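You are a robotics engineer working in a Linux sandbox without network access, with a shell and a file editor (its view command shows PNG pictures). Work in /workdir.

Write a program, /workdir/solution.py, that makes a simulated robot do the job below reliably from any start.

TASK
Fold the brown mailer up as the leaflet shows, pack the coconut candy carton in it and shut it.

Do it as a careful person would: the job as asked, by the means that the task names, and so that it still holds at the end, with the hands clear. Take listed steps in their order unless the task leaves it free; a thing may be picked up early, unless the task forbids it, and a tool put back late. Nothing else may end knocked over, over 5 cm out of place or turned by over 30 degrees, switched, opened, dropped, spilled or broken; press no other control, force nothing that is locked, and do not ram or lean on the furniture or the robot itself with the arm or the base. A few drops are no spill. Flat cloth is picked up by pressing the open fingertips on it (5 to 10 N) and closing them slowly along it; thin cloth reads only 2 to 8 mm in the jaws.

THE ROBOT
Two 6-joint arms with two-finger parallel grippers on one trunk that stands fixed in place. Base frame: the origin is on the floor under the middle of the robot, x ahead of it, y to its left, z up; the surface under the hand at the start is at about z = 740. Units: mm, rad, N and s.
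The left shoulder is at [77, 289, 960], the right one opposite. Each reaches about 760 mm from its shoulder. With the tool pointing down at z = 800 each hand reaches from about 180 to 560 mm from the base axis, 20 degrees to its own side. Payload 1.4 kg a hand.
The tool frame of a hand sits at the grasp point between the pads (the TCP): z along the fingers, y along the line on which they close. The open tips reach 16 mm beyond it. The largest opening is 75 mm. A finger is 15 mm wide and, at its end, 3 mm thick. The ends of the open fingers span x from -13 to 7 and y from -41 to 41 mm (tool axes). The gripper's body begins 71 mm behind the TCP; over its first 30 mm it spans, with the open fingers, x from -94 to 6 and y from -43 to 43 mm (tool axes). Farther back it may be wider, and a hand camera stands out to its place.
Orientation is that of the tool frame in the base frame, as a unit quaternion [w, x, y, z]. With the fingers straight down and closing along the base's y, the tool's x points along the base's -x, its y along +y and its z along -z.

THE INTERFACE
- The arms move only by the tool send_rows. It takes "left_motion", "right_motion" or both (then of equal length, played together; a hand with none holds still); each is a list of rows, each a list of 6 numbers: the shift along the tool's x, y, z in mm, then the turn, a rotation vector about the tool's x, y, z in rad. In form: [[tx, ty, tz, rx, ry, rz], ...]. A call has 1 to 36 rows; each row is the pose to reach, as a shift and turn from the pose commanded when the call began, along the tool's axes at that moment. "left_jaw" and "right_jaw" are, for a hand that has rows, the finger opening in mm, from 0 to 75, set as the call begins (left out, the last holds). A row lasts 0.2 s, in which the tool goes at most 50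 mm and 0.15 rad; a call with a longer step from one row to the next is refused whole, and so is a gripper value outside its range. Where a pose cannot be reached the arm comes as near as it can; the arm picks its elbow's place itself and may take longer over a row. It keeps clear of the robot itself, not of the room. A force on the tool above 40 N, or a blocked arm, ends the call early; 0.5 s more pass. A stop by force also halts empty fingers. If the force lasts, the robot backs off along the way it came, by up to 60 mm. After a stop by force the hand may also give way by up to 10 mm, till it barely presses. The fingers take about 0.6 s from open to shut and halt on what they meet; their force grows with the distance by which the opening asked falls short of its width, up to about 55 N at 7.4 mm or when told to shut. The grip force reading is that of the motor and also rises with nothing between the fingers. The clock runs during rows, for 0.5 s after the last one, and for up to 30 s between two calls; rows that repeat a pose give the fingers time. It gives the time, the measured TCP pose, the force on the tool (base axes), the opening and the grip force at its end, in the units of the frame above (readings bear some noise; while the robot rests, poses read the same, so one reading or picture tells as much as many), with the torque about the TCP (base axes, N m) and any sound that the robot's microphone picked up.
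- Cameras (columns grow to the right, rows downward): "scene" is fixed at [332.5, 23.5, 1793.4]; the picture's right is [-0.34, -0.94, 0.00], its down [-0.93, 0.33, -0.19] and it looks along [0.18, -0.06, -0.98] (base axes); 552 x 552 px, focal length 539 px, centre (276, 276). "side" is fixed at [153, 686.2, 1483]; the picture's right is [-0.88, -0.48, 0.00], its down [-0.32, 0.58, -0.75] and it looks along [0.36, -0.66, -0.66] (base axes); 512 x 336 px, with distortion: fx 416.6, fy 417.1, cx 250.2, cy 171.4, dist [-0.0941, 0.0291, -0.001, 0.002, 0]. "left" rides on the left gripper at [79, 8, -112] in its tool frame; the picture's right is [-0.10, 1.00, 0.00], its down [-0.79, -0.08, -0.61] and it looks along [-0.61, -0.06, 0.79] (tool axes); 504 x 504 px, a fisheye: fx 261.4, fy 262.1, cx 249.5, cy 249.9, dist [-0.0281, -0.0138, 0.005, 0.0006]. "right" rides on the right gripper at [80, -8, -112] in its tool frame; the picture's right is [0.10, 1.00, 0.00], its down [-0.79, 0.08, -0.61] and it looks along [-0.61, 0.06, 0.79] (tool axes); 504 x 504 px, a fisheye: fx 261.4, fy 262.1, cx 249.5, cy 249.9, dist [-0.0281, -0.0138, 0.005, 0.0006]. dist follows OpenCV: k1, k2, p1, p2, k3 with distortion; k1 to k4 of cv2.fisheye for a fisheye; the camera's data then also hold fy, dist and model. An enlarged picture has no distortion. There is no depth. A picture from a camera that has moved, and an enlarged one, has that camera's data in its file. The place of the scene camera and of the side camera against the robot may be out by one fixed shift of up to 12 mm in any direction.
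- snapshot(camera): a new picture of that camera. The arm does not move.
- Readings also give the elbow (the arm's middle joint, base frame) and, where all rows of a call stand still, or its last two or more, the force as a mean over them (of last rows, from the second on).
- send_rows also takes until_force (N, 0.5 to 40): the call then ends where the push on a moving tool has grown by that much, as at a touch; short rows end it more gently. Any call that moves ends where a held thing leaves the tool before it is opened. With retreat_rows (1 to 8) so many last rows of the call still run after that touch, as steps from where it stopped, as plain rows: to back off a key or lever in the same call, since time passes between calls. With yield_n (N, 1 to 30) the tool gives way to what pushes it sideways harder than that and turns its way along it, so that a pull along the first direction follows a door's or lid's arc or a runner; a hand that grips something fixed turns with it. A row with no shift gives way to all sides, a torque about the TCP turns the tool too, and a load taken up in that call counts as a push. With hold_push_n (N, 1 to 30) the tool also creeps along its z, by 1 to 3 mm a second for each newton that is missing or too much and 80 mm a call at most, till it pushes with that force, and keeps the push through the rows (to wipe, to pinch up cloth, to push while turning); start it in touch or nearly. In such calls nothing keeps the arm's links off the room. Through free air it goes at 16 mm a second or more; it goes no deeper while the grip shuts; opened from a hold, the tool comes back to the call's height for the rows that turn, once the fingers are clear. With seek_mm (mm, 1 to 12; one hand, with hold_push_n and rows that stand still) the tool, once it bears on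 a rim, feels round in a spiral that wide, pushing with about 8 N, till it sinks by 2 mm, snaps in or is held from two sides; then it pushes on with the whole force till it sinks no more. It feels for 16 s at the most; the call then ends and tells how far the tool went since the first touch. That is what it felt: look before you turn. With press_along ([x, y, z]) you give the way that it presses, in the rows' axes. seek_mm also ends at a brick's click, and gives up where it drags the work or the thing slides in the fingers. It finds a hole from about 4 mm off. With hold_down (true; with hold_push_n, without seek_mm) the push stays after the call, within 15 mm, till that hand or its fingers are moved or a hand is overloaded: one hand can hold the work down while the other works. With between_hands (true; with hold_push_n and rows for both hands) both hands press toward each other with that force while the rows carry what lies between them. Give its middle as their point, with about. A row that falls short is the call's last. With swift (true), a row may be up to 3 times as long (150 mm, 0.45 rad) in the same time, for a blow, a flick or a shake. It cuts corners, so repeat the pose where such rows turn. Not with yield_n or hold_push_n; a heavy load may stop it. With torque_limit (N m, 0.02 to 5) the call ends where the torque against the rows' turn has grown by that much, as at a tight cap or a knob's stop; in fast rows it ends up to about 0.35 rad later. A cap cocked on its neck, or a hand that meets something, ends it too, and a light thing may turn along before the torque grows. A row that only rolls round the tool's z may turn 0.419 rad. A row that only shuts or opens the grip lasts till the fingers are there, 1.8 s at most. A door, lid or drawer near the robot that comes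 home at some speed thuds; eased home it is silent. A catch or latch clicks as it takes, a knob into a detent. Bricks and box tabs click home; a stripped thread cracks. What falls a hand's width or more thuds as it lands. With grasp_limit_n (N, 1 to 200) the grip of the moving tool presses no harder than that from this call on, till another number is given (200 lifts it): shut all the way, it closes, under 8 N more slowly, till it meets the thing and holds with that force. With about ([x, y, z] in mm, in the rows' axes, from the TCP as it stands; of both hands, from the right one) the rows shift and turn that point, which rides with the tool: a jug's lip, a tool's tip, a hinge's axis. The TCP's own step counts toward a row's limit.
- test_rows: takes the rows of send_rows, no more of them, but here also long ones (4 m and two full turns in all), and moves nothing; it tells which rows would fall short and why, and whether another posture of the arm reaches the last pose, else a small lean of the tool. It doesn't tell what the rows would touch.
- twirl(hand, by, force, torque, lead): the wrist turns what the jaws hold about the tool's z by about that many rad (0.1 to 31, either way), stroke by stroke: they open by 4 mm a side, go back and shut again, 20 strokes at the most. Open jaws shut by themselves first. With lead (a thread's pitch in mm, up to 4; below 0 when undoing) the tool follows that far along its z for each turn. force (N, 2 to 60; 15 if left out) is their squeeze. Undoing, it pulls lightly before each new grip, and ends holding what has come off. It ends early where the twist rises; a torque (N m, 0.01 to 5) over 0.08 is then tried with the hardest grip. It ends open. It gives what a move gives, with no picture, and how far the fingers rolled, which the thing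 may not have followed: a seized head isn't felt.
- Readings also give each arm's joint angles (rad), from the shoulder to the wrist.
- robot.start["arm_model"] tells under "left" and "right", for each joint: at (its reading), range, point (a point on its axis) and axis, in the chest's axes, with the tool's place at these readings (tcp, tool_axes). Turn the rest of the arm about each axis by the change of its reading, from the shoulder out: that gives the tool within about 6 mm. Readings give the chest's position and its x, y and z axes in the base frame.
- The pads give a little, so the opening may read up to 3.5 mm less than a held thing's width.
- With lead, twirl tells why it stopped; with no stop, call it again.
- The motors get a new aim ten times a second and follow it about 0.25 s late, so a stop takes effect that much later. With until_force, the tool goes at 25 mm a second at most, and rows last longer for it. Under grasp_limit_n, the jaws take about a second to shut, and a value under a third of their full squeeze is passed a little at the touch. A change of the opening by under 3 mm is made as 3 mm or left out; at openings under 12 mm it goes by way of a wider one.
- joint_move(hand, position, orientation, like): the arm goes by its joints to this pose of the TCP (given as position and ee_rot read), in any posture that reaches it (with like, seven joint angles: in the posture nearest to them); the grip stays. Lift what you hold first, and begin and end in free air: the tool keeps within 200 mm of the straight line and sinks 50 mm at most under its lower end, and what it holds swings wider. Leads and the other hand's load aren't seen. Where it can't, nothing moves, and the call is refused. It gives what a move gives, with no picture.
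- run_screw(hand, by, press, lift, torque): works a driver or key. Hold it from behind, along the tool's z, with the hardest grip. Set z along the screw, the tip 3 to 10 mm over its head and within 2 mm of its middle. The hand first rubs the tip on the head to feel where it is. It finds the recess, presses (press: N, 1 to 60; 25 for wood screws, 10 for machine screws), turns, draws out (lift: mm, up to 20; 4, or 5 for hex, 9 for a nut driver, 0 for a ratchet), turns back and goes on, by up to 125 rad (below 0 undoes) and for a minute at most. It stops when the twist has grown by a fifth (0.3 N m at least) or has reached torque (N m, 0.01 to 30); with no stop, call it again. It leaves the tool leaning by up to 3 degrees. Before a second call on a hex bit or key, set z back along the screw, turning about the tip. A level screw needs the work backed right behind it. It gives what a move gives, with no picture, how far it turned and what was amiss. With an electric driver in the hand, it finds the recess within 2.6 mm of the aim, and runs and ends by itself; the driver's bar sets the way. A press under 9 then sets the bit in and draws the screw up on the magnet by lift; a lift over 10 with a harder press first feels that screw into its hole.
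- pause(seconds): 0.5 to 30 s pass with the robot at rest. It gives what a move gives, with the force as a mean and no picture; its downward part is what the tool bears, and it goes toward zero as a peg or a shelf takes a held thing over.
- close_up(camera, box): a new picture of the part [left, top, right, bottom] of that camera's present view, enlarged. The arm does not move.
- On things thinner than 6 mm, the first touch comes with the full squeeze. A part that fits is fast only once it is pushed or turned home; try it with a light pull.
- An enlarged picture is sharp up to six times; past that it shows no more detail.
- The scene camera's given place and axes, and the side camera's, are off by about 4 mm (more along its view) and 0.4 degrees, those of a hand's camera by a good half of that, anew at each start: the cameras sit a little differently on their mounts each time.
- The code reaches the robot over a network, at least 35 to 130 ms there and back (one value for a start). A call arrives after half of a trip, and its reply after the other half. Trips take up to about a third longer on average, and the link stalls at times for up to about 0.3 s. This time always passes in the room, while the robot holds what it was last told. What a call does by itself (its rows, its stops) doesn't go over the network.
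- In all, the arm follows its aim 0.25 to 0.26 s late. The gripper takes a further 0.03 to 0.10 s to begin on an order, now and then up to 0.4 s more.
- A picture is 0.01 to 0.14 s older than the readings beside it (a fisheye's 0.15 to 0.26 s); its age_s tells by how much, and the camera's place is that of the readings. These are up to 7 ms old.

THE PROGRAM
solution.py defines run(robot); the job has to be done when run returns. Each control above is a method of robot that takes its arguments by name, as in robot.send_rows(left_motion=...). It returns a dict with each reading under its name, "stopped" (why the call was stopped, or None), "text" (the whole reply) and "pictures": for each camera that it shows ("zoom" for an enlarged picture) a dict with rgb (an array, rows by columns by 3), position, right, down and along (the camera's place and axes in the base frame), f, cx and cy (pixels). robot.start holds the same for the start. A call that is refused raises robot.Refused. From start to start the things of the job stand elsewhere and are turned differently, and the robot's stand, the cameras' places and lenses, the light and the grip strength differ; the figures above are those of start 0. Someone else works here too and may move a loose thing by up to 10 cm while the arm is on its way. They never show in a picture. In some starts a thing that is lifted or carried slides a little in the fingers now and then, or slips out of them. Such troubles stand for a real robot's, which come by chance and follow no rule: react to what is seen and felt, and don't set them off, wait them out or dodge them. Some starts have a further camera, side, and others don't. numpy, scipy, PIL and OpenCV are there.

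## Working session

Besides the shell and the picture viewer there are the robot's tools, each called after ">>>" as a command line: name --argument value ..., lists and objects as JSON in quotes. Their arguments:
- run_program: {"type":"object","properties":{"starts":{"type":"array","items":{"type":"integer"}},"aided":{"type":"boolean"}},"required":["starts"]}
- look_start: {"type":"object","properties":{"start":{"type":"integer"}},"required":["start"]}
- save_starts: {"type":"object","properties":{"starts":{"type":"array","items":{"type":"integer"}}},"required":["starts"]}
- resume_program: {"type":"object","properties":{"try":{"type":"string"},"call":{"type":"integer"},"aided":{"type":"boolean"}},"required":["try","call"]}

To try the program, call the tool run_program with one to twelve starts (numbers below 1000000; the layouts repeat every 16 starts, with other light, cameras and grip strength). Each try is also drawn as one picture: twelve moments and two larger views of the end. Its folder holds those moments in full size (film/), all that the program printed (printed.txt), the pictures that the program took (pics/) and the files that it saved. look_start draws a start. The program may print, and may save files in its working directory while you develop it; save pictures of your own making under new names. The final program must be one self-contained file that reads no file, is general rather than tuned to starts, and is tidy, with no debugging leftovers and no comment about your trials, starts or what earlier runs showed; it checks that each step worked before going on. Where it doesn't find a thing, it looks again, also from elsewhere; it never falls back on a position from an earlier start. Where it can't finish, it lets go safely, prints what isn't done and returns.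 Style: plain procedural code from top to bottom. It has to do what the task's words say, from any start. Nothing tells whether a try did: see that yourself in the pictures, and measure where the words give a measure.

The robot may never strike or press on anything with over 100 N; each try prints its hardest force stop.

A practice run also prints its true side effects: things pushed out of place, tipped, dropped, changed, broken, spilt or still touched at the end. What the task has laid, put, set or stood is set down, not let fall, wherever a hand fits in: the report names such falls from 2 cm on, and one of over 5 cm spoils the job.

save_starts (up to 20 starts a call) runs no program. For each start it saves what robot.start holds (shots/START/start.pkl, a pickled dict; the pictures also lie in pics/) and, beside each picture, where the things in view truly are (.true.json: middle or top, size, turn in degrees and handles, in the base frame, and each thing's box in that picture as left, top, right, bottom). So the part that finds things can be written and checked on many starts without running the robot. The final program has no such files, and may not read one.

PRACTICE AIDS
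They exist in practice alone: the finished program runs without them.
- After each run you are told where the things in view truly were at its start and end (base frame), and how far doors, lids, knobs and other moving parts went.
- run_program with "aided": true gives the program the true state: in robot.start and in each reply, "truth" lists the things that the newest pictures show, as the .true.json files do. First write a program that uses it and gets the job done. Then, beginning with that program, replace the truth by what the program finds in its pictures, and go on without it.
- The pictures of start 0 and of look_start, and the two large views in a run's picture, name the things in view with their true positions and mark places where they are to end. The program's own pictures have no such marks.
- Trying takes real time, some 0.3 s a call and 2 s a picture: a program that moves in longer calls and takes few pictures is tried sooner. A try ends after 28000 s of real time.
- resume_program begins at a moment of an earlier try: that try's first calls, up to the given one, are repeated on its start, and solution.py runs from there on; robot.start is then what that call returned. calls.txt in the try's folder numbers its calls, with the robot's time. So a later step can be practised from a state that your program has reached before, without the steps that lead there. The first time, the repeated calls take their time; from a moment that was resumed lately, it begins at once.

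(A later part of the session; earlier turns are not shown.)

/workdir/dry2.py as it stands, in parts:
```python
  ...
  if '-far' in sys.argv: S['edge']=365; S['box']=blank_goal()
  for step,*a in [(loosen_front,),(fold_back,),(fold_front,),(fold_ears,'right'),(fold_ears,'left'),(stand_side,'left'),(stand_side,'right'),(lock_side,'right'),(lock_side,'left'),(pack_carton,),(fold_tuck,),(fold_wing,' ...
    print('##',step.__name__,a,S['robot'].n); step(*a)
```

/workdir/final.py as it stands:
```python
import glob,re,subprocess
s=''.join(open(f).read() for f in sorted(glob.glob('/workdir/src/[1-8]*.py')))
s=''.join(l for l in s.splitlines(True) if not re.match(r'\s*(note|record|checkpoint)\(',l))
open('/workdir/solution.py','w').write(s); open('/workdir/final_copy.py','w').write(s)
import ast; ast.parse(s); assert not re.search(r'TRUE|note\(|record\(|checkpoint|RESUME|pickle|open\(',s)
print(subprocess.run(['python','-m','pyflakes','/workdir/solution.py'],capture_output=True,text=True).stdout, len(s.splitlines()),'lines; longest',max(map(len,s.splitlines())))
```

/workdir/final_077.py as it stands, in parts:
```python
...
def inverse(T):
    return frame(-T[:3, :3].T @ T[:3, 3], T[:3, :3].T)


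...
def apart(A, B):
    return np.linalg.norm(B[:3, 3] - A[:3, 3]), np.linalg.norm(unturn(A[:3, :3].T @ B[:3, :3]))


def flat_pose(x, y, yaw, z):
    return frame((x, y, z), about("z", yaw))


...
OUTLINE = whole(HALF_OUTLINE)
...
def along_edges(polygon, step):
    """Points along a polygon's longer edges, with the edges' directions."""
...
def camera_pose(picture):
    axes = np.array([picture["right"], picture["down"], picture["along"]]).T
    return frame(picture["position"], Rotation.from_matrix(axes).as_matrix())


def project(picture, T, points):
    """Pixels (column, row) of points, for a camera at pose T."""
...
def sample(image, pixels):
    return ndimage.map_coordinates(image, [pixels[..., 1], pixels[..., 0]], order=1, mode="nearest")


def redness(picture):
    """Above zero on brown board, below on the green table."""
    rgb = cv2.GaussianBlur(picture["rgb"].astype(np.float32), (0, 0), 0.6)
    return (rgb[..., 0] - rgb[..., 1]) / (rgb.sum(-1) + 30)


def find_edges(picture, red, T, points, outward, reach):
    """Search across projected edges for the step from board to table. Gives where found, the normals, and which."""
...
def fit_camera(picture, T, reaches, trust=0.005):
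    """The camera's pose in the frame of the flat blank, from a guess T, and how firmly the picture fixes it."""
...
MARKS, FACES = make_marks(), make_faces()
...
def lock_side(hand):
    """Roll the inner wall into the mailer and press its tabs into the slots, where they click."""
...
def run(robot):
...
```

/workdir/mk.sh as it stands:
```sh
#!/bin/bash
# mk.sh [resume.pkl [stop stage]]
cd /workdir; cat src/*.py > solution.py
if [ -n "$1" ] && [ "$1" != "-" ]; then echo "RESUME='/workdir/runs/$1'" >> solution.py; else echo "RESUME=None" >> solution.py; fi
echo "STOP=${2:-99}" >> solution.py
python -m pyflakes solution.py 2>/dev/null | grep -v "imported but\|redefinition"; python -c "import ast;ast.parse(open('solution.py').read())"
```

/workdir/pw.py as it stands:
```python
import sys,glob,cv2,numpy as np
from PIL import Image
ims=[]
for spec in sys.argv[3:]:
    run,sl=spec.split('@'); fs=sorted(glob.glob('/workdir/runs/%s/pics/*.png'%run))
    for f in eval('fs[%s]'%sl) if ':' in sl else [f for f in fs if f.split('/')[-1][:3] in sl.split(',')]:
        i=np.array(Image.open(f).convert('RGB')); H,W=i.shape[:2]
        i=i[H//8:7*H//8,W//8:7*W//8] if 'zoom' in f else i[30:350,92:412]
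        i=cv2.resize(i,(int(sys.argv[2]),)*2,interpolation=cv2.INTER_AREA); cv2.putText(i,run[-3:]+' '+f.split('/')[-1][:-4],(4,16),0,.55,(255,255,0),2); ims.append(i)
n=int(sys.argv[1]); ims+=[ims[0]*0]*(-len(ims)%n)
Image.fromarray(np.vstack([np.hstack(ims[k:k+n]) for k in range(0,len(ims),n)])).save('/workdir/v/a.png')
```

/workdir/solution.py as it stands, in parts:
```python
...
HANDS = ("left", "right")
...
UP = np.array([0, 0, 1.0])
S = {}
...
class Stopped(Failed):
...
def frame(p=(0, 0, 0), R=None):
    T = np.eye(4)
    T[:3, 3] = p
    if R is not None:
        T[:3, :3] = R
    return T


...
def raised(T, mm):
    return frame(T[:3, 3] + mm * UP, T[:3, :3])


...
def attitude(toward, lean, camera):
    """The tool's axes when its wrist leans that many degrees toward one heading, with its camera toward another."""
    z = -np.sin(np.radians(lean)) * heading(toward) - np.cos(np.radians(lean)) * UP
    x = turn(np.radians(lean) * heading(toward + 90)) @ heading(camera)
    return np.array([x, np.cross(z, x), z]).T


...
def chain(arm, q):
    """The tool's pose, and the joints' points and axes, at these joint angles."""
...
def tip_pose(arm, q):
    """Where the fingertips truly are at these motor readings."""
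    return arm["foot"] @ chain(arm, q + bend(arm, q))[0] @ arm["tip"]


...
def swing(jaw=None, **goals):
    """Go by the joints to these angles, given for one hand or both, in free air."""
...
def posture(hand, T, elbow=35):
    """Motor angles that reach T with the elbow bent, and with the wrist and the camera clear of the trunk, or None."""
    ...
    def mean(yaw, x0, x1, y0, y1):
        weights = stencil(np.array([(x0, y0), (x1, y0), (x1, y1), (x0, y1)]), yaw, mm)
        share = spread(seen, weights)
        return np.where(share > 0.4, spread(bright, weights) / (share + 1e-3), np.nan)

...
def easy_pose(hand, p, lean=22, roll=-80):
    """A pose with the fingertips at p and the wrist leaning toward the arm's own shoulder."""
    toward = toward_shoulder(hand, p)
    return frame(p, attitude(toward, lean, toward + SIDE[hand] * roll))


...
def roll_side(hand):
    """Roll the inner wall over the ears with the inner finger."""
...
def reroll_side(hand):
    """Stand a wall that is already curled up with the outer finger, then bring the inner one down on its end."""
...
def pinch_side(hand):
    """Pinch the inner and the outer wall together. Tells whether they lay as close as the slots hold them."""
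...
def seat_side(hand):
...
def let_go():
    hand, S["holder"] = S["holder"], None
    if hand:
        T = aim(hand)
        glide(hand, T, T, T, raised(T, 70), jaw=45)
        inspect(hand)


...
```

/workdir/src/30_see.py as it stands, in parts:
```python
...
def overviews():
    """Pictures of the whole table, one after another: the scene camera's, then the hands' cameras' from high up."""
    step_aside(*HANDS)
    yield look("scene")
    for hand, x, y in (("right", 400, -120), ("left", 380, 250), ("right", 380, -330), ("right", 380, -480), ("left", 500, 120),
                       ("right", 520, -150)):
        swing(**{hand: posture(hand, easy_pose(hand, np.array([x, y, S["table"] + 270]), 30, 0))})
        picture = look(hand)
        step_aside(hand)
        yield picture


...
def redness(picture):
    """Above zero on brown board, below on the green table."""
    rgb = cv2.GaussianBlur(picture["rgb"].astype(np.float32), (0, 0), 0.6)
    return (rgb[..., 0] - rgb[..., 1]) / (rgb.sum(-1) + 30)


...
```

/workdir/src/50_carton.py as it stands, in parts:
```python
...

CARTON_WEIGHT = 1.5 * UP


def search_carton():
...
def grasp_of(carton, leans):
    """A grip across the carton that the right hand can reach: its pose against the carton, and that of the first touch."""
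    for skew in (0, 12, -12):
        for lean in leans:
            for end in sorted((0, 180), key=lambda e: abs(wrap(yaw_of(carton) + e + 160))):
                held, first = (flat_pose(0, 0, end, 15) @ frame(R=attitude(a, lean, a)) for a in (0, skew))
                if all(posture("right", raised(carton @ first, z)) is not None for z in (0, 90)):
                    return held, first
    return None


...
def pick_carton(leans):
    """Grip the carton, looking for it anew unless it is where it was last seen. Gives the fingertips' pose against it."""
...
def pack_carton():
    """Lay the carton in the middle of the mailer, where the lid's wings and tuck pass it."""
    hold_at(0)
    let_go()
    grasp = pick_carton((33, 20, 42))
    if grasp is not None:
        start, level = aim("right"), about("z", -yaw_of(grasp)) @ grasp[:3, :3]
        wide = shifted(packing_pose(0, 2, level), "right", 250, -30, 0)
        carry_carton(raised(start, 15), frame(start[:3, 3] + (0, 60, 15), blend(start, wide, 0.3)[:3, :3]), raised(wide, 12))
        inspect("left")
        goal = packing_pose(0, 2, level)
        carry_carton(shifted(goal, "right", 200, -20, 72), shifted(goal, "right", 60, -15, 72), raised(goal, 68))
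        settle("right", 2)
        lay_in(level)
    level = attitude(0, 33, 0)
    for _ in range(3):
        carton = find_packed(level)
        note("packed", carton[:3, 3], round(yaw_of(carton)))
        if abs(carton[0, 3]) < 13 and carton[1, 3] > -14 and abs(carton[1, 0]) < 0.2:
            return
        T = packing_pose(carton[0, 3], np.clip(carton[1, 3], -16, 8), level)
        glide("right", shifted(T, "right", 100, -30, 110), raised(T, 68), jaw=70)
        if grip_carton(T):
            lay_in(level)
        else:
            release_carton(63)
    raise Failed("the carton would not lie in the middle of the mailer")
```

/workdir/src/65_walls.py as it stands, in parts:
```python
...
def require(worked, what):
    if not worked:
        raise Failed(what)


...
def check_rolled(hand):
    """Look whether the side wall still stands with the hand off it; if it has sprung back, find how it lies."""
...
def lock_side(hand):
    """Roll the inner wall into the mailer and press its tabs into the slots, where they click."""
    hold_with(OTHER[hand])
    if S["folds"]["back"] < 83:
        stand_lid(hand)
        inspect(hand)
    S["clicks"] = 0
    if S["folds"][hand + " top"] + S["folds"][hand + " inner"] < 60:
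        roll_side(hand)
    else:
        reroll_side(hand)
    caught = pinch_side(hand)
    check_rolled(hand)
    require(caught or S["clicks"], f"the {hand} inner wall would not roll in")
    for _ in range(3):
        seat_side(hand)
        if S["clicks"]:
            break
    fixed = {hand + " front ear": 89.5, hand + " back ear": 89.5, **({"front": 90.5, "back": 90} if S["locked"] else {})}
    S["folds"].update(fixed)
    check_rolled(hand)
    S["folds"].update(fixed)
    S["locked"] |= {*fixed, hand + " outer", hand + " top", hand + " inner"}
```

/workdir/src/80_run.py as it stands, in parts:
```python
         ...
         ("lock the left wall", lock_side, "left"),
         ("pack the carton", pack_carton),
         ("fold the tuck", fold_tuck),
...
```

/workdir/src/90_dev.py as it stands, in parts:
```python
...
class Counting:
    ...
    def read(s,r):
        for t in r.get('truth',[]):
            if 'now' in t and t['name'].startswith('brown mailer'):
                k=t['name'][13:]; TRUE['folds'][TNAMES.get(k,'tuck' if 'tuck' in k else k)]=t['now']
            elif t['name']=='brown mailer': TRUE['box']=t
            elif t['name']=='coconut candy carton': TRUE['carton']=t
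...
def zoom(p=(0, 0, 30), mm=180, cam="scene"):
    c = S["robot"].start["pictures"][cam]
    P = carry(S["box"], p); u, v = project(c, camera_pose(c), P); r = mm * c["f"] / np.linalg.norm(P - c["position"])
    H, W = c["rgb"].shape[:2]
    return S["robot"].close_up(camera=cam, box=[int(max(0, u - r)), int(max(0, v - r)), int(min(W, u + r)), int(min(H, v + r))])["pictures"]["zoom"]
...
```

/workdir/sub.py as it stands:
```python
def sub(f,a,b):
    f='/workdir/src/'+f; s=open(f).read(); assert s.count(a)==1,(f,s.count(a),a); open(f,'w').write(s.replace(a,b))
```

View /workdir/runs/077_start366/film.png

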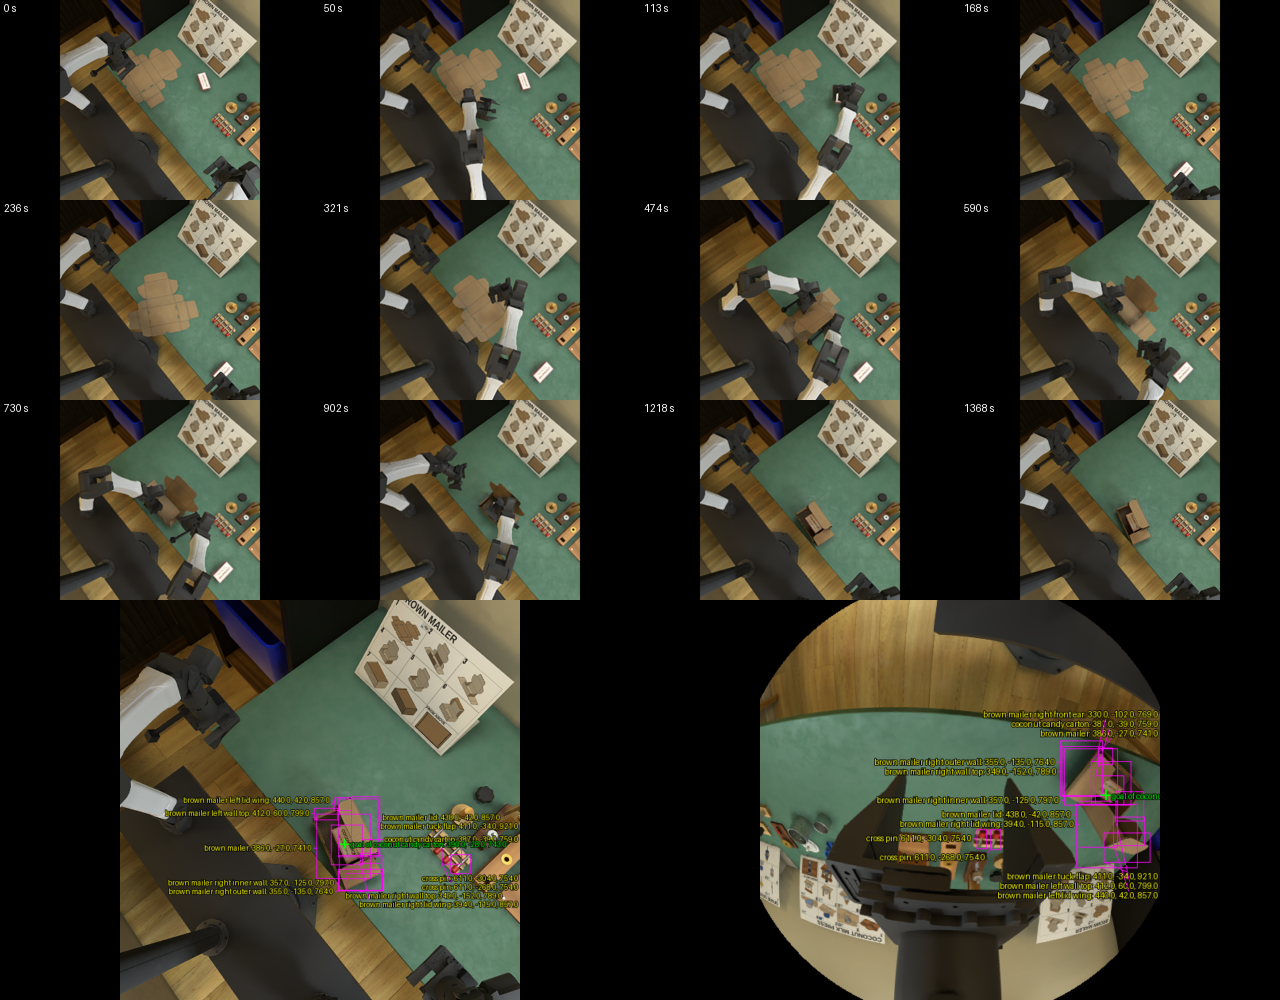

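```bash
cd /workdir; cat > c356.py <<'E'
import json,glob,numpy as np
from PIL import Image
exec(open('final_077.py').read())
def load(f):
    p=json.load(open(f[:-4]+'.json')); p['rgb']=np.array(Image.open(f).convert('RGB')); return p
fs=sorted(glob.glob('runs/077_start356/pics/*.png'))
for lo,hi,box in((5,57,flat_pose(486,28,13,740)),(108,253,flat_pose(405,-14,-1,740))):
  for f in fs:
    n=int(f.split('/')[-1][:3])
    if lo<=n<=hi and 'scene' not in f:
        p=load(f); T=inverse(box)@camera_pose(p)
        r=fit_camera(p,T,(20,12,6,3,3),0.05) if 'zoom' in f else fit_camera(p,T,(30,30,20,12,6,3,3))
        extra=''
        if r and 'zoom' in f: extra=project(p,r[0],np.insert(OUTLINE,2,0,1))[[0,10,20]].round(1).ravel().tolist(),p['rgb'].shape,round(p['f']),round(p['cx'],1),round(p['cy'],1)
        print(f.split('/')[-1][:-4],None if r is None else ((r[0][:3,3]-T[:3,3]).round().tolist(),round(float(np.degrees(apart(r[0],T)[1])),1)),extra)
E
python c356.py; python - <<'E'
import glob,subprocess
fs=sorted(glob.glob('/workdir/runs/077_start366/pics/*zoom.png'))
n=[f.split('/')[-1][:3] for f in fs if int(f.split('/')[-1].split('_')[0])>=510 and len(f.split('/')[-1].split('_')[0])==3]
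print(n,len(n))
subprocess.run(['python','pw.py','7','220','077_start366@'+','.join(n[:35])])
E
```

```text
005_zoom ([-2.0, 11.0, 5.0], 0.1) ([429.0, 372.6, 461.1, 232.3, 414.0, 125.8], (552, 552, 3), 1133, 351.3, 223.2)
009_left ([19.0, -1.0, -1.0], 6.2) 
013_left ([16.0, 0.0, 4.0], 6.7) 
016_left ([17.0, -5.0, 5.0], 5.7) 
020_left ([1.0, 15.0, 3.0], 6.6) 
024_left ([-11.0, -3.0, -5.0], 6.0) 
028_left ([-2.0, 13.0, -1.0], 5.4) 
033_right ([-4.0, -2.0, 5.0], 1.9) 
037_right ([-2.0, 1.0, 4.0], 2.2) 
040_right ([0.0, 2.0, 2.0], 2.0) 
044_right ([-5.0, 1.0, -3.0], 1.6) 
048_right None 
052_right None 
057_zoom ([-2.0, 11.0, 5.0], 0.1) ([429.0, 372.6, 461.1, 232.3, 414.0, 125.8], (552, 552, 3), 1133, 351.3, 223.2)
109_zoom ([-6.0, 9.0, 5.0], 0.2) ([403.2, 410.2, 472.6, 275.0, 453.9, 155.2], (552, 552, 3), 1115, 371.4, 151.6)
112_left ([16.0, 6.0, -1.0], 5.8) 
115_left ([14.0, 9.0, 6.0], 6.5) 
119_left ([6.0, 15.0, -11.0], 6.3) 
123_left ([-9.0, 9.0, -1.0], 6.1) 
126_left ([-12.0, 5.0, -12.0], 6.8) 
129_left ([1.0, 17.0, 3.0], 6.7) 
133_left ([-11.0, 7.0, 2.0], 5.7) 
136_left ([14.0, 7.0, -2.0], 5.8) 
140_left ([16.0, -5.0, 2.0], 6.6) 
143_left ([19.0, -6.0, -6.0], 6.2) 
148_right None 
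151_right None 
154_right None 
158_right None 
161_right None 
164_right None 
167_right None 
171_right ([-8.0, 0.0, 3.0], 1.5) 
174_right None 
177_right None 
182_zoom ([-5.0, 10.0, 5.0], 0.2) ([403.2, 410.2, 472.6, 275.0, 453.9, 155.3], (552, 552, 3), 1115, 371.4, 151.6)
185_left ([15.0, 6.0, -1.0], 5.8) 
188_left ([14.0, 9.0, 5.0], 6.5) 
191_left ([6.0, 15.0, -11.0], 6.3) 
195_left ([-9.0, 9.0, -1.0], 6.1) 
198_left ([-12.0, 5.0, -12.0], 6.8) 
201_left ([1.0, 17.0, 2.0], 6.6) 
205_left ([-11.0, 7.0, 2.0], 5.7) 
208_left ([14.0, 7.0, -3.0], 5.8) 
211_left ([16.0, -5.0, 2.0], 6.6) 
215_left ([19.0, -7.0, -6.0], 6.2) 
219_right None 
222_right None 
226_right None 
229_right None 
232_right None 
235_right None 
238_right None 
242_right ([-4.0, -1.0, 3.0], 2.0) 
245_right None 
248_right None 
252_zoom ([-6.0, 9.0, 5.0], 0.2) ([403.2, 410.2, 472.6, 275.0, 453.9, 155.3], (552, 552, 3), 1115, 371.4, 151.6)
['513', '530', '551', '556', '568', '583', '592', '597', '615', '628', '635', '636', '655', '662', '663', '681', '688', '689', '711', '718', '719', '738', '745', '746', '761', '780', '794', '800', '813', '827', '836', '851', '860', '865', '869', '878', '904', '907', '911', '922', '927', '931', '940', '969', '972', '976', '979', '982', '996'] 49
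```

View /workdir/v/a.png

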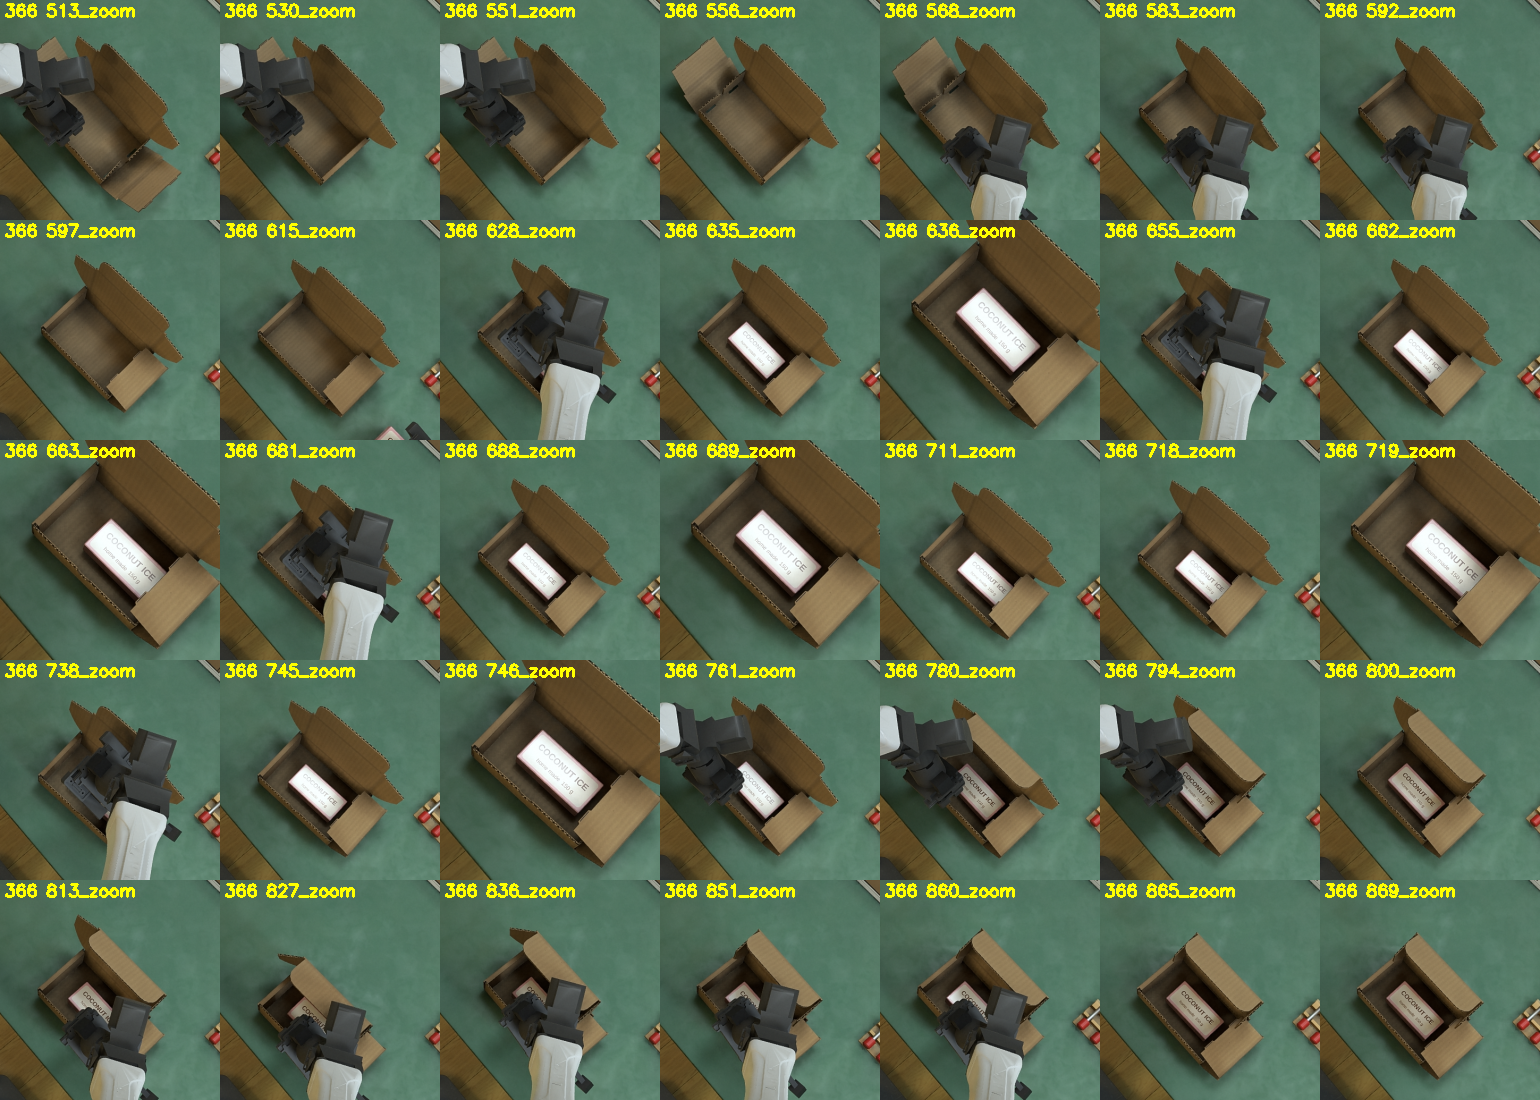

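```bash
cd /workdir; cat > c356b.py <<'E'
import json,glob,numpy as np
from PIL import Image
exec(open('final_077.py').read())
def load(f):
    p=json.load(open(f[:-4]+'.json')); p['rgb']=np.array(Image.open(f).convert('RGB')); return p
box=flat_pose(405,-14,-1,740)
flat,ways=along_edges(OUTLINE,4); out=np.c_[ways[:,1],-ways[:,0],np.zeros(len(ways))]; P=np.c_[flat,np.full(len(flat),1.5)]
for n in '112_left 119_left 148_right 151_right 154_right 158_right 161_right 171_right 109_zoom'.split():
    p=load('runs/077_start356/pics/%s.png'%n); T=inverse(box)@camera_pose(p); red=redness(p)
    def v(Q):
        px=project(p,T,Q); ok=((px>10)&(px<490)).all(1)&(sample(p['rgb'].max(-1).astype(float),px)>50); return np.percentile(sample(red,px[ok]),[25,50,75]).round(3)
    seen,normal,found=find_edges(p,red,T,P,out,12)
    print(n,'board',v(FACES[:,1:]),'table',v(P+25*out),found.sum())
E
python c356b.py; python - <<'E'
import glob,re
n=m=0
for f in sorted(glob.glob('/workdir/runs/0[56]*/log.txt')):
    t=open(f).read()
    for k in (12,13):
        s=re.search(r'## %d lock_side.*?== s%d'%(k,k),t,re.S)
        if s:
            n+=1; s=s.group(0)
            if 'click' not in s: m+=1; print(f[14:27],k,'no click',s.count('seated'),re.findall(r'pinch [\d.]+',s),re.findall(r'[RL]top=\d+',s)[-1:], 'END' in t)
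print(n,m)
E
awk '$1>=478 && $1<=517 {printf "%s:%s:%s ",$1,$2,substr($4,1,2)}' runs/077_start358/calls.txt; grep -n "def find_carton" -B32 -A40 src/35_find.py; grep -n "redness" src/*.py; grep -n "def easy_pose" -A6 src/*.py; python - <<'E'
from PIL import Image
ims=[Image.open('/workdir/runs/077_start%s.png'%n).convert('RGB').resize((400,400)) for n in('358/pics/538_right','358/pics/551_right','358/pics/554_right','358/pics/615_right','356/pics/148_right','356/pics/151_right','356/pics/112_left','358/pics/577_scene')]
o=Image.new('RGB',(1600,800))
for i,m in enumerate(ims): o.paste(m,(i%4*400,i//4*400))
o.save('/workdir/v/a.png')
E
```

```text
112_left board [0.055 0.057 0.064] table [-0.09  -0.072  0.058] 126
119_left board [0.053 0.056 0.059] table [-0.105 -0.099  0.027] 116
148_right board [0.017 0.019 0.022] table [-0.14  -0.135 -0.128] 22
151_right board [0.017 0.02  0.024] table [-0.135 -0.129 -0.103] 34
154_right board [0.017 0.02  0.024] table [-0.136 -0.13  -0.113] 43
158_right board [0.017 0.019 0.022] table [-0.136 -0.132 -0.125] 17
161_right board [0.016 0.019 0.021] table [-0.132 -0.127 -0.109] 41
171_right board [0.015 0.018 0.021] table [-0.136 -0.13  -0.106] 47
109_zoom board [0.049 0.052 0.055] table [-0.103 -0.099 -0.089] 260
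54 0
478:726.1:se 479:727.9:se 480:730.3:se 481:731.3:pa 482:731.4:sn 483:731.5:cl 484:734.7:se 485:736.7:se 486:737.7:pa 487:737.8:sn 488:737.9:cl 489:741.2:se 490:742.2:pa 491:742.3:sn 492:743.9:se 493:744.7:se 494:745.5:se 495:746.3:se 496:747.4:se 497:748.2:se 498:749.0:se 499:749.7:se 500:756.1:se 501:757.7:se 502:759.3:se 503:760.3:pa 504:760.4:sn 505:762.2:se 506:763.3:pa 507:763.4:sn 508:764.9:se 509:766.1:se 510:767.5:se 511:768.3:se 512:769.4:se 513:770.8:se 514:772.2:se 515:775.6:se 516:777.2:se 517:778.0:jo 83-    found = []
84-    for angle in degrees:
85-        turned = T @ frame(R=about("z", angle))
86-        votes = sum(edge_votes(picture, carry(turned, points) + shifts, ways @ turned[:3, :3].T, rough).sum(1) for picture, points, ways in views)
87-        found.append((votes.max(), angle, frame(turned[:3, 3] + shifts[votes.argmax(), 0], turned[:3, :3])))
88-    votes, _, T = max(found)
89-    return T, votes / max(1, sum(len(points) for _, points, _ in views))
90-
91-
92-def carton_view(picture, T):
93-    """The carton's edges that show in the picture."""
94-    eye, points, ways = carry(inverse(T), picture["pose"][:3, 3]), [], []
95-    middle = CARTON * UP / 2
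96-    for axis in range(3):
97-        for a, b in ((-1, -1), (-1, 1), (1, -1), (1, 1)):
98-            corner = np.roll((0, a, b), axis)
99-            if np.any(corner * (eye - middle - corner * CARTON / 2) > 0):
100-                for s in np.arange(3 - CARTON[axis] / 2, CARTON[axis] / 2 - 2, 5):
101-                    points.append(middle + corner * CARTON / 2 + s * np.eye(3)[axis])
102-                    ways.append(np.eye(3)[axis])
103-    shown = ~behind_arms(picture, carry(T, points))
104-    if in_mailer(T):
105-        shown &= ~behind_mailer(picture, pose_stack(S["box"], S["folds"]), carry(T, points) + BOARD * UP)
106-    return picture, np.array(points)[shown], np.array(ways)[shown]
107-
108-
109-def fit_carton(picture, T):
110-    for mm, step, degrees, rough in ((30, 3, range(-12, 13, 4), True), (4, 1, range(-4, 5), False)):
111-        T, votes = slide_edges(T, [carton_view(picture, T)], mm, step, degrees, rough)
112-    return T, votes
113-
114-
115:def find_carton(picture, middle, half):
116-    """Look for a rectangle like the carton's top that is brighter than what lies beyond each side, then fit its edges."""
117-    mm, yaws, (a, b), scores = 3, np.arange(0, 180, 6), CARTON[:2] / 2, []
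118-    image = np.where(picture["rgb"].max(-1) > 20, np.log(picture["rgb"].min(-1).astype(np.float32) + 20), np.float32(np.nan))
119-    bright = from_above(picture, image, middle, half, mm, S["table"] + CARTON[2])
120-    seen, bright = np.isfinite(bright).astype(np.float32), np.nan_to_num(bright)
121-    too_far = np.abs(middle[0] + np.arange(-half, half + 0.1, mm)[:, None] - 490) > 290
122-
123-    def mean(yaw, x0, x1, y0, y1):
124-        weights = stencil(np.array([(x0, y0), (x1, y0), (x1, y1), (x0, y1)]), yaw, mm)
125-        share = spread(seen, weights)
126-        return np.where(share > 0.4, spread(bright, weights) / (share + 1e-3), np.nan)
127-
128-    for yaw in yaws:
129-        face = mean(yaw, -a, a, -b, b)
130-        steps = [face - mean(yaw, *strip) for s in (-1, 1) for strip in ((s * a, s * (a + 15), -b, b), (-a, a, s * b, s * (b + 15)))]
131-        scores.append(np.nan_to_num(np.min(steps, 0) + np.mean(steps, 0) - 3 * np.maximum(0, np.log(150) - face)) * ~too_far)
132-    T, score = best_place(scores, yaws, middle, half, mm)
133-    T, votes = fit_carton(picture, T)
134-    note("carton score %.2f %.2f" % (score, votes))
135-    return T if score > 0.4 and votes > 0.23 else None
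src/30_see.py:105:def redness(picture):
src/30_see.py:139:    red, x = redness(picture), np.zeros(6)
src/35_find.py:38:    board = np.nan_to_num(from_above(picture, np.clip(15 * redness(picture), -1, 1) * lit, middle, half, mm, S["table"]))
src/35_find.py:49:    green = from_above(picture, redness(picture), (400, 0), 400, 4, S["table"]) < -0.04
src/37_mailer.py:135:        picture["green"] = ((redness(picture) < -0.05) & (picture["rgb"].max(-1) > 45)).astype(np.float32)
src/55_place.py:9:def easy_pose(hand, p, lean=22, roll=-80):
src/55_place.py-10-    """A pose with the fingertips at p and the wrist leaning toward the arm's own shoulder."""
src/55_place.py-11-    toward = toward_shoulder(hand, p)
src/55_place.py-12-    return frame(p, attitude(toward, lean, toward + SIDE[hand] * roll))
src/55_place.py-13-
src/55_place.py-14-
src/55_place.py-15-def blank_goal():
```

View /workdir/v/a.png

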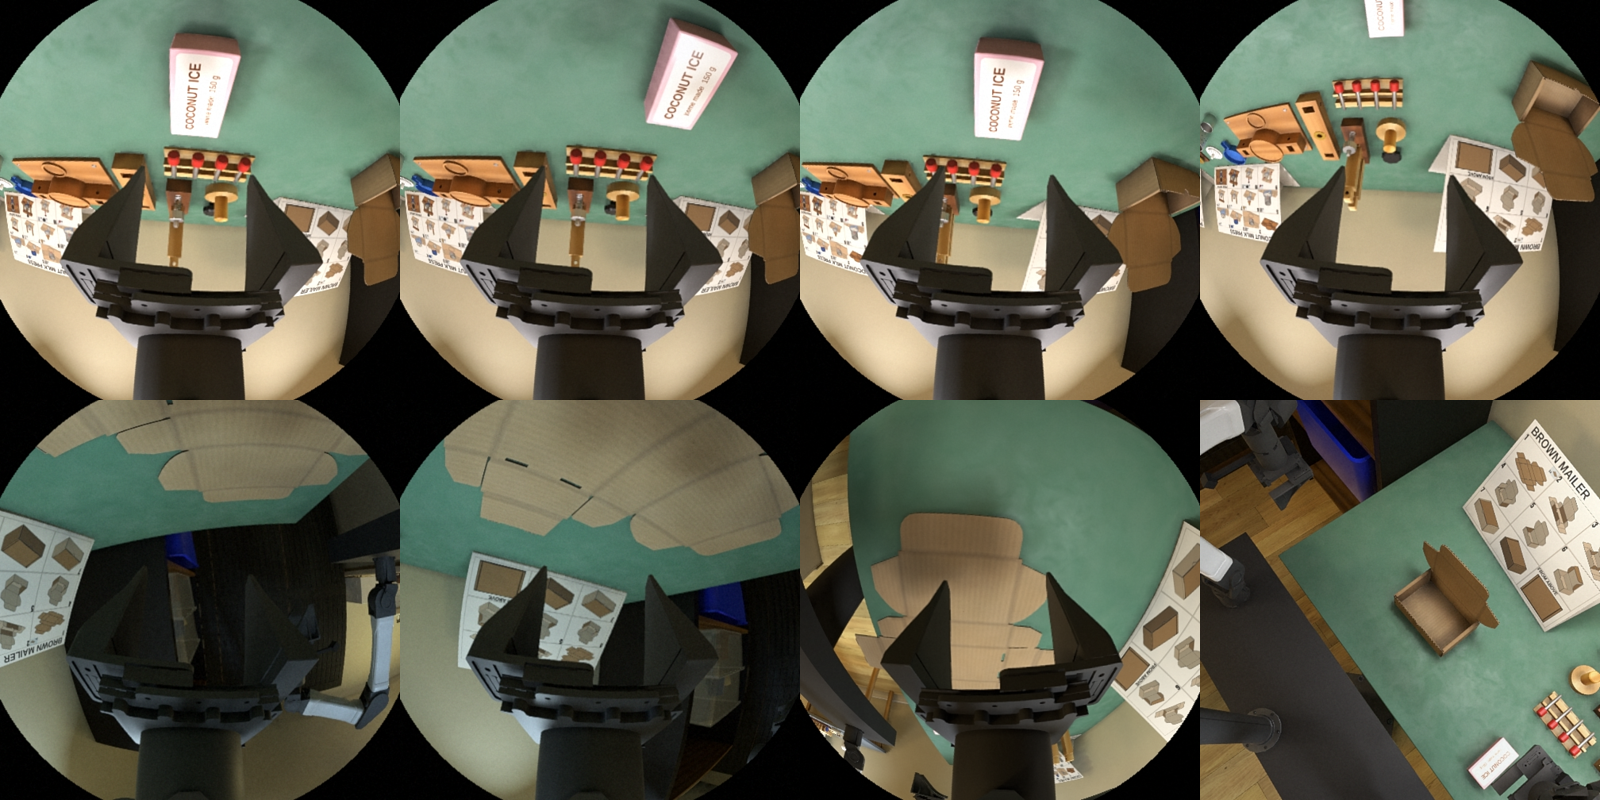

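```bash
cd /workdir; python - <<'E'
from sub import sub
sub('30_see.py','''    """Above zero on brown board, below on the green table."""
    rgb = cv2.GaussianBlur(picture["rgb"].astype(np.float32), (0, 0), 0.6)
    return (rgb[..., 0] - rgb[..., 1]) / (rgb.sum(-1) + 30)
''','''    """Above zero on brown board, below on the green table, whose colour takes the camera's colour cast out."""
    rgb = cv2.GaussianBlur(picture["rgb"].astype(np.float32), (0, 0), 0.6)
    red = (rgb[..., 0] - rgb[..., 1]) / (rgb.sum(-1) + 30)
    table = (red < -0.04) & (rgb[..., 1] > 60) & (rgb[..., 1] > rgb[..., 2])
    return red - np.clip(np.median(red[table]) + 0.1, -0.06, 0.04) if table.mean() > 0.02 else red
''')
sub('30_see.py','''    for hand, x, y in (("right", 400, -120), ("left", 380, 250), ("right", 380, -330), ("right", 380, -480), ("left", 500, 120),
                       ("right", 520, -150)):
        swing(**{hand: posture(hand, easy_pose(hand, np.array([x, y, S["table"] + 270]), 30, 0))})
''','''    views = [(hand, easy_pose(hand, np.array([x, y, S["table"] + 270]), 30, 0))
             for hand, x, y in (("right", 400, -120), ("left", 380, 250), ("right", 380, -330), ("right", 380, -480),
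                                ("left", 500, 120), ("right", 520, -150))]
    views.insert(1, ("right", frame((270, -400, S["table"] + 210), attitude(180, 5, 180))))
    for hand, T in views:
        swing(**{hand: posture(hand, T)})
''')
sub('65_walls.py','''    S["clicks"] = 0
    if S["folds"][hand + " top"] + S["folds"][hand + " inner"] < 60:
        roll_side(hand)
    else:
        reroll_side(hand)
    caught = pinch_side(hand)
    check_rolled(hand)
    require(caught or S["clicks"], f"the {hand} inner wall would not roll in")
    for _ in range(3):
        seat_side(hand)
        if S["clicks"]:
            break
    fixed''','''    S["clicks"] = 0
    for _ in range(3):
        if S["folds"][hand + " top"] + S["folds"][hand + " inner"] < 60:
            roll_side(hand)
        else:
            reroll_side(hand)
        caught = pinch_side(hand)
        check_rolled(hand)
        require(caught or S["clicks"], f"the {hand} inner wall would not roll in")
        seat_side(hand)
        if not S["clicks"]:
            seat_side(hand)
        if S["clicks"]:
            break
        check_rolled(hand)
    fixed''')
s=open('src/65_walls.py').read()
s=s.rstrip('\n')+'''


def secure_side(hand):
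    """Look at a locked side wall once more, and lock it anew if it has sprung out of its slots."""
    let_go()
    try:
        check_rolled(hand)
    except Failed:
        S["locked"] -= {hand + " outer", hand + " top", hand + " inner"}
        lock_side(hand)
'''
open('src/65_walls.py','w').write(s)
sub('80_run.py','''         ("pack the carton", pack_carton),''','''         ("check the right wall", secure_side, "right"),
         ("check the left wall", secure_side, "left"),
         ("pack the carton", pack_carton),''')
E
python final.py
cat > c3.py <<'E'
import json,glob,pickle,numpy as np
from PIL import Image
def load(f):
    p=json.load(open(f[:-4]+'.json')); p['rgb']=np.array(Image.open(f).convert('RGB')); return p
O={};exec(open('final_077.py').read(),O); exec(open('solution.py').read())
S.update(pickle.load(open('runs/071_start342/s11.pkl','rb'))[0])
for x,y in((350,-430),(345,-428),(315,-358),(356,-225),(363,-82)):
    for lean in (33,20,0):
        q=posture('right',flat_pose(x,y,180,S['table'])@frame((0,0,15+35),attitude(0,lean,0)))
        if q is not None: print(x,y,lean,np.degrees(q).round(),round(np.linalg.norm(chain(S['arm']['right'],q)[1][3]-S['arm']['right']['point'][0])),(tip_pose(S['arm']['right'],q)@S['arm']['right']['camera'])[:3,3].round())
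print(np.degrees(S['arm']['right']['range']).round().tolist(), posture("right", frame((270, -400, S["table"] + 210), attitude(180, 5, 180))) is not None)
for run,lo,hi,box in(('077_start356',108,180,(405,-14,-1)),('077_start358',5,57,(319,108,-55)),('077_start366',5,57,(420,320,-98)),('077_start353',5,57,(432,208,-57)),('077_start360',5,57,(402,228,-104)),('077_start367',5,57,(438,109,-49))):
    a=b=n=0; sh={}
    for f in sorted(glob.glob('runs/%s/pics/*.png'%run)):
        k=f.split('/')[-1][:-4].split('_')
        if lo<=int(k[0])<=hi and k[1] in HANDS:
            p=load(f); T=inverse(flat_pose(*box,740))@camera_pose(p); n+=1
            a+=O['fit_camera'](p,T,(30,20,12,6,3,3)) is not None; b+=fit_camera(p,T,(30,20,12,6,3,3)) is not None
            sh.setdefault(k[1],[]).append(round(float((redness(p)-O['redness'](p))[0,0]),3))
    print(run,n,'old',a,'new',b,{h:(min(v),max(v)) for h,v in sh.items()})
E
python c3.py
```

```text
 2000 lines; longest 157
350 -430 33 [-29.   9. 143.  -0.  74. -25.] 255 [ 215. -437.  856.]
350 -430 20 [-25.  15. 130.  18.  82. -24.] 306 [ 233. -437.  885.]
350 -430 0 [-21.  30. 108.  44.  90. -20.] 382 [ 272. -437.  919.]
345 -428 33 [-30.   8. 144.  -0.  74. -25.] 250 [ 210. -435.  856.]
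345 -428 20 [-26.  14. 131.  18.  81. -24.] 302 [ 228. -435.  885.]
345 -428 0 [-21.  29. 110.  43.  90. -20.] 377 [ 267. -435.  919.]
315 -358 33 [-17.  -4. 157.  -4.  81. -13.] 199 [ 180. -365.  856.]
315 -358 20 [-14.   4. 144.  14.  85. -12.] 253 [ 198. -365.  885.]
315 -358 0 [-11.  21. 123.  38.  90. -10.] 332 [ 237. -365.  919.]
356 -225 33 [ 18.   5. 148.  -4.  99.  16.] 236 [ 221. -232.  856.]
356 -225 20 [ 15.  12. 134.  16.  95.  15.] 291 [ 239. -232.  885.]
356 -225 0 [ 13.  28. 111.  42.  90.  13.] 372 [ 278. -232.  919.]
363 -82 33 [ 42.  20. 127.   8. 110.  38.] 315 [228. -89. 856.]
363 -82 20 [ 38.  25. 115.  25. 101.  37.] 360 [246. -89. 885.]
363 -82 0 [32. 39. 92. 50. 89. 33.] 430 [285. -89. 919.]
[[-148.0, 173.0], [-88.0, 118.0], [2.0, 175.0], [-88.0, 88.0], [2.0, 178.0], [-118.0, 118.0]] True
077_start356 20 old 11 new 20 {'left': (-0.007, 0.0), 'right': (0.028, 0.034)}
077_start358 12 old 12 new 12 {'left': (-0.011, -0.002), 'right': (-0.018, -0.013)}
077_start366 12 old 12 new 12 {'left': (-0.019, -0.014), 'right': (-0.021, -0.014)}
077_start353 12 old 12 new 12 {'left': (-0.018, -0.011), 'right': (-0.017, -0.006)}
077_start360 12 old 12 new 12 {'left': (-0.014, -0.007), 'right': (-0.004, 0.002)}
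077_start367 12 old 12 new 12 {'left': (0.002, 0.008), 'right': (-0.006, 0.002)}
```

```bash
cd /workdir; python - <<'E'
from sub import sub
sub('50_carton.py','''                if all(posture("right", raised(carton @ first, z)) is not None for z in (0, 90)):
                    return held, first
''','''                postures = [posture("right", raised(carton @ first, z)) for z in (35, 0, 90)]
                if all(q is not None for q in postures) and postures[0][2] < TIGHTEST_ELBOW:
                    return held, first
''')
sub('50_carton.py','CARTON_WEIGHT = 1.5 * UP\n','CARTON_WEIGHT = 1.5 * UP\nTIGHTEST_ELBOW = np.radians(149)\n')
sub('50_carton.py','pick_carton((33, 20, 42))','pick_carton((33, 20, 42, 10))')
E
sed -i "s/(lock_side,'left'),(pack_carton,)/(lock_side,'left'),(secure_side,'right'),(secure_side,'left'),(pack_carton,)/" dry2.py
./mk.sh; timeout 200 python dry2.py 2>&1 | tail -25 | cut -c1-170; python final.py; cp solution.py final_078.py
python - <<'E'
import pickle,numpy as np
exec(open('solution.py').read())
S.update(pickle.load(open('runs/071_start342/s11.pkl','rb'))[0])
for x,y,a in((350,-430,180),(340,-425,0),(315,-358,-178),(280,-350,0),(445,-430,0),(356,-225,-119)):
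    g=grasp_of(flat_pose(x,y,a,S['table']),(33,20,42,10)); print(x,y,None if g is None else round(np.degrees(np.arccos(-g[0][2,2]))))
E
grep -n "def lock_side" -A48 solution.py | tail -40
```

```text
220 pinch_side:237<lock_side:176 5 {'arms': (17, 'wrist', 'wrist')}
222 seat_side:246<lock_side:179 11 {'left panel': (3, 'body', 'left wing')}
223 seat_side:248<lock_side:179 8 {'left panel': (1, 'body', 'left wing')}
224 seat_side:250<lock_side:179 5 {'left panel': (1, 'body', 'left wing')}
225 seat_side:246<lock_side:181 3 {'left panel': (3, 'body', 'left wing')}
226 seat_side:248<lock_side:181 8 {'left panel': (1, 'body', 'left wing')}
227 seat_side:250<lock_side:181 5 {'left panel': (1, 'body', 'left wing')}
## secure_side ['right'] 229
## secure_side ['left'] 232
## pack_carton [] 233
241 carry_carton:102<lay_in:131 3 {'right panel': (2, 'wrist', 'tuck')}
242 lay_in:133<pack_carton:164 3 {'right panel': (2, 'wrist', 'tuck')}
243 release_carton:66<lay_in:134 3 {'right panel': (2, 'wrist', 'tuck')}
244 release_carton:67<lay_in:134 5 {'right panel': (3, 'wrist', 'tuck')}
250 grip_carton:57<pack_carton:173 3 {'right panel': (3, 'wrist', 'tuck')}
251 grip_carton:59<pack_carton:173 6 {'right panel': (3, 'wrist', 'tuck')}
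252 carry_carton:102<lay_in:131 1 {'right panel': (2, 'wrist', 'tuck')}
253 lay_in:133<pack_carton:174 3 {'right panel': (2, 'wrist', 'tuck')}
254 release_carton:66<lay_in:134 3 {'right panel': (2, 'wrist', 'tuck')}
255 release_carton:67<lay_in:134 5 {'right panel': (3, 'wrist', 'tuck')}
## fold_tuck [] 258
## fold_wing ['right'] 272
## fold_wing ['left'] 279
## shut_lid [] 294
## step_aside ['left', 'right'] 318
 2002 lines; longest 157
350 -430 33
340 -425 33
315 -358 20
280 -350 10
445 -430 33
356 -225 33
1743-            roll_side(hand)
1744-        else:
1745-            reroll_side(hand)
1746-        caught = pinch_side(hand)
1747-        check_rolled(hand)
1748-        require(caught or S["clicks"], f"the {hand} inner wall would not roll in")
1749-        seat_side(hand)
1750-        if not S["clicks"]:
1751-            seat_side(hand)
1752-        if S["clicks"]:
1753-            break
1754-        check_rolled(hand)
1755-    fixed = {hand + " front ear": 89.5, hand + " back ear": 89.5, **({"front": 90.5, "back": 90} if S["locked"] else {})}
1756-    S["folds"].update(fixed)
1757-    check_rolled(hand)
1758-    S["folds"].update(fixed)
1759-    S["locked"] |= {*fixed, hand + " outer", hand + " top", hand + " inner"}
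1760-
1761-
1762-def secure_side(hand):
1763-    """Look at a locked side wall once more, and lock it anew if it has sprung out of its slots."""
1764-    let_go()
1765-    try:
1766-        check_rolled(hand)
1767-    except Failed:
1768-        S["locked"] -= {hand + " outer", hand + " top", hand + " inner"}
1769-        lock_side(hand)
1770-
1771-
1772-# ---------------------------------------------------------------- the lid
1773-
1774-def fold_tuck():
1775-    """Grip the tuck and bend the lid back under it; no further than needed, since its spring will keep the lid shut."""
1776-    hold_with("left")
1777-    z = -heading(48)
1778-
1779-    def station(lid, tuck, out=0, force=0):
1780-        T = panel_poses(S["box"], dict(S["folds"], lid=lid, tuck=tuck))["tuck"]
1781-        pull = box_push(force * swung("lid", lid)[:3, 2])
1782-        return T @ frame((50, 255, BOARD / 2) - out * z, np.array([heading(-42), UP, z]).T), pull
```

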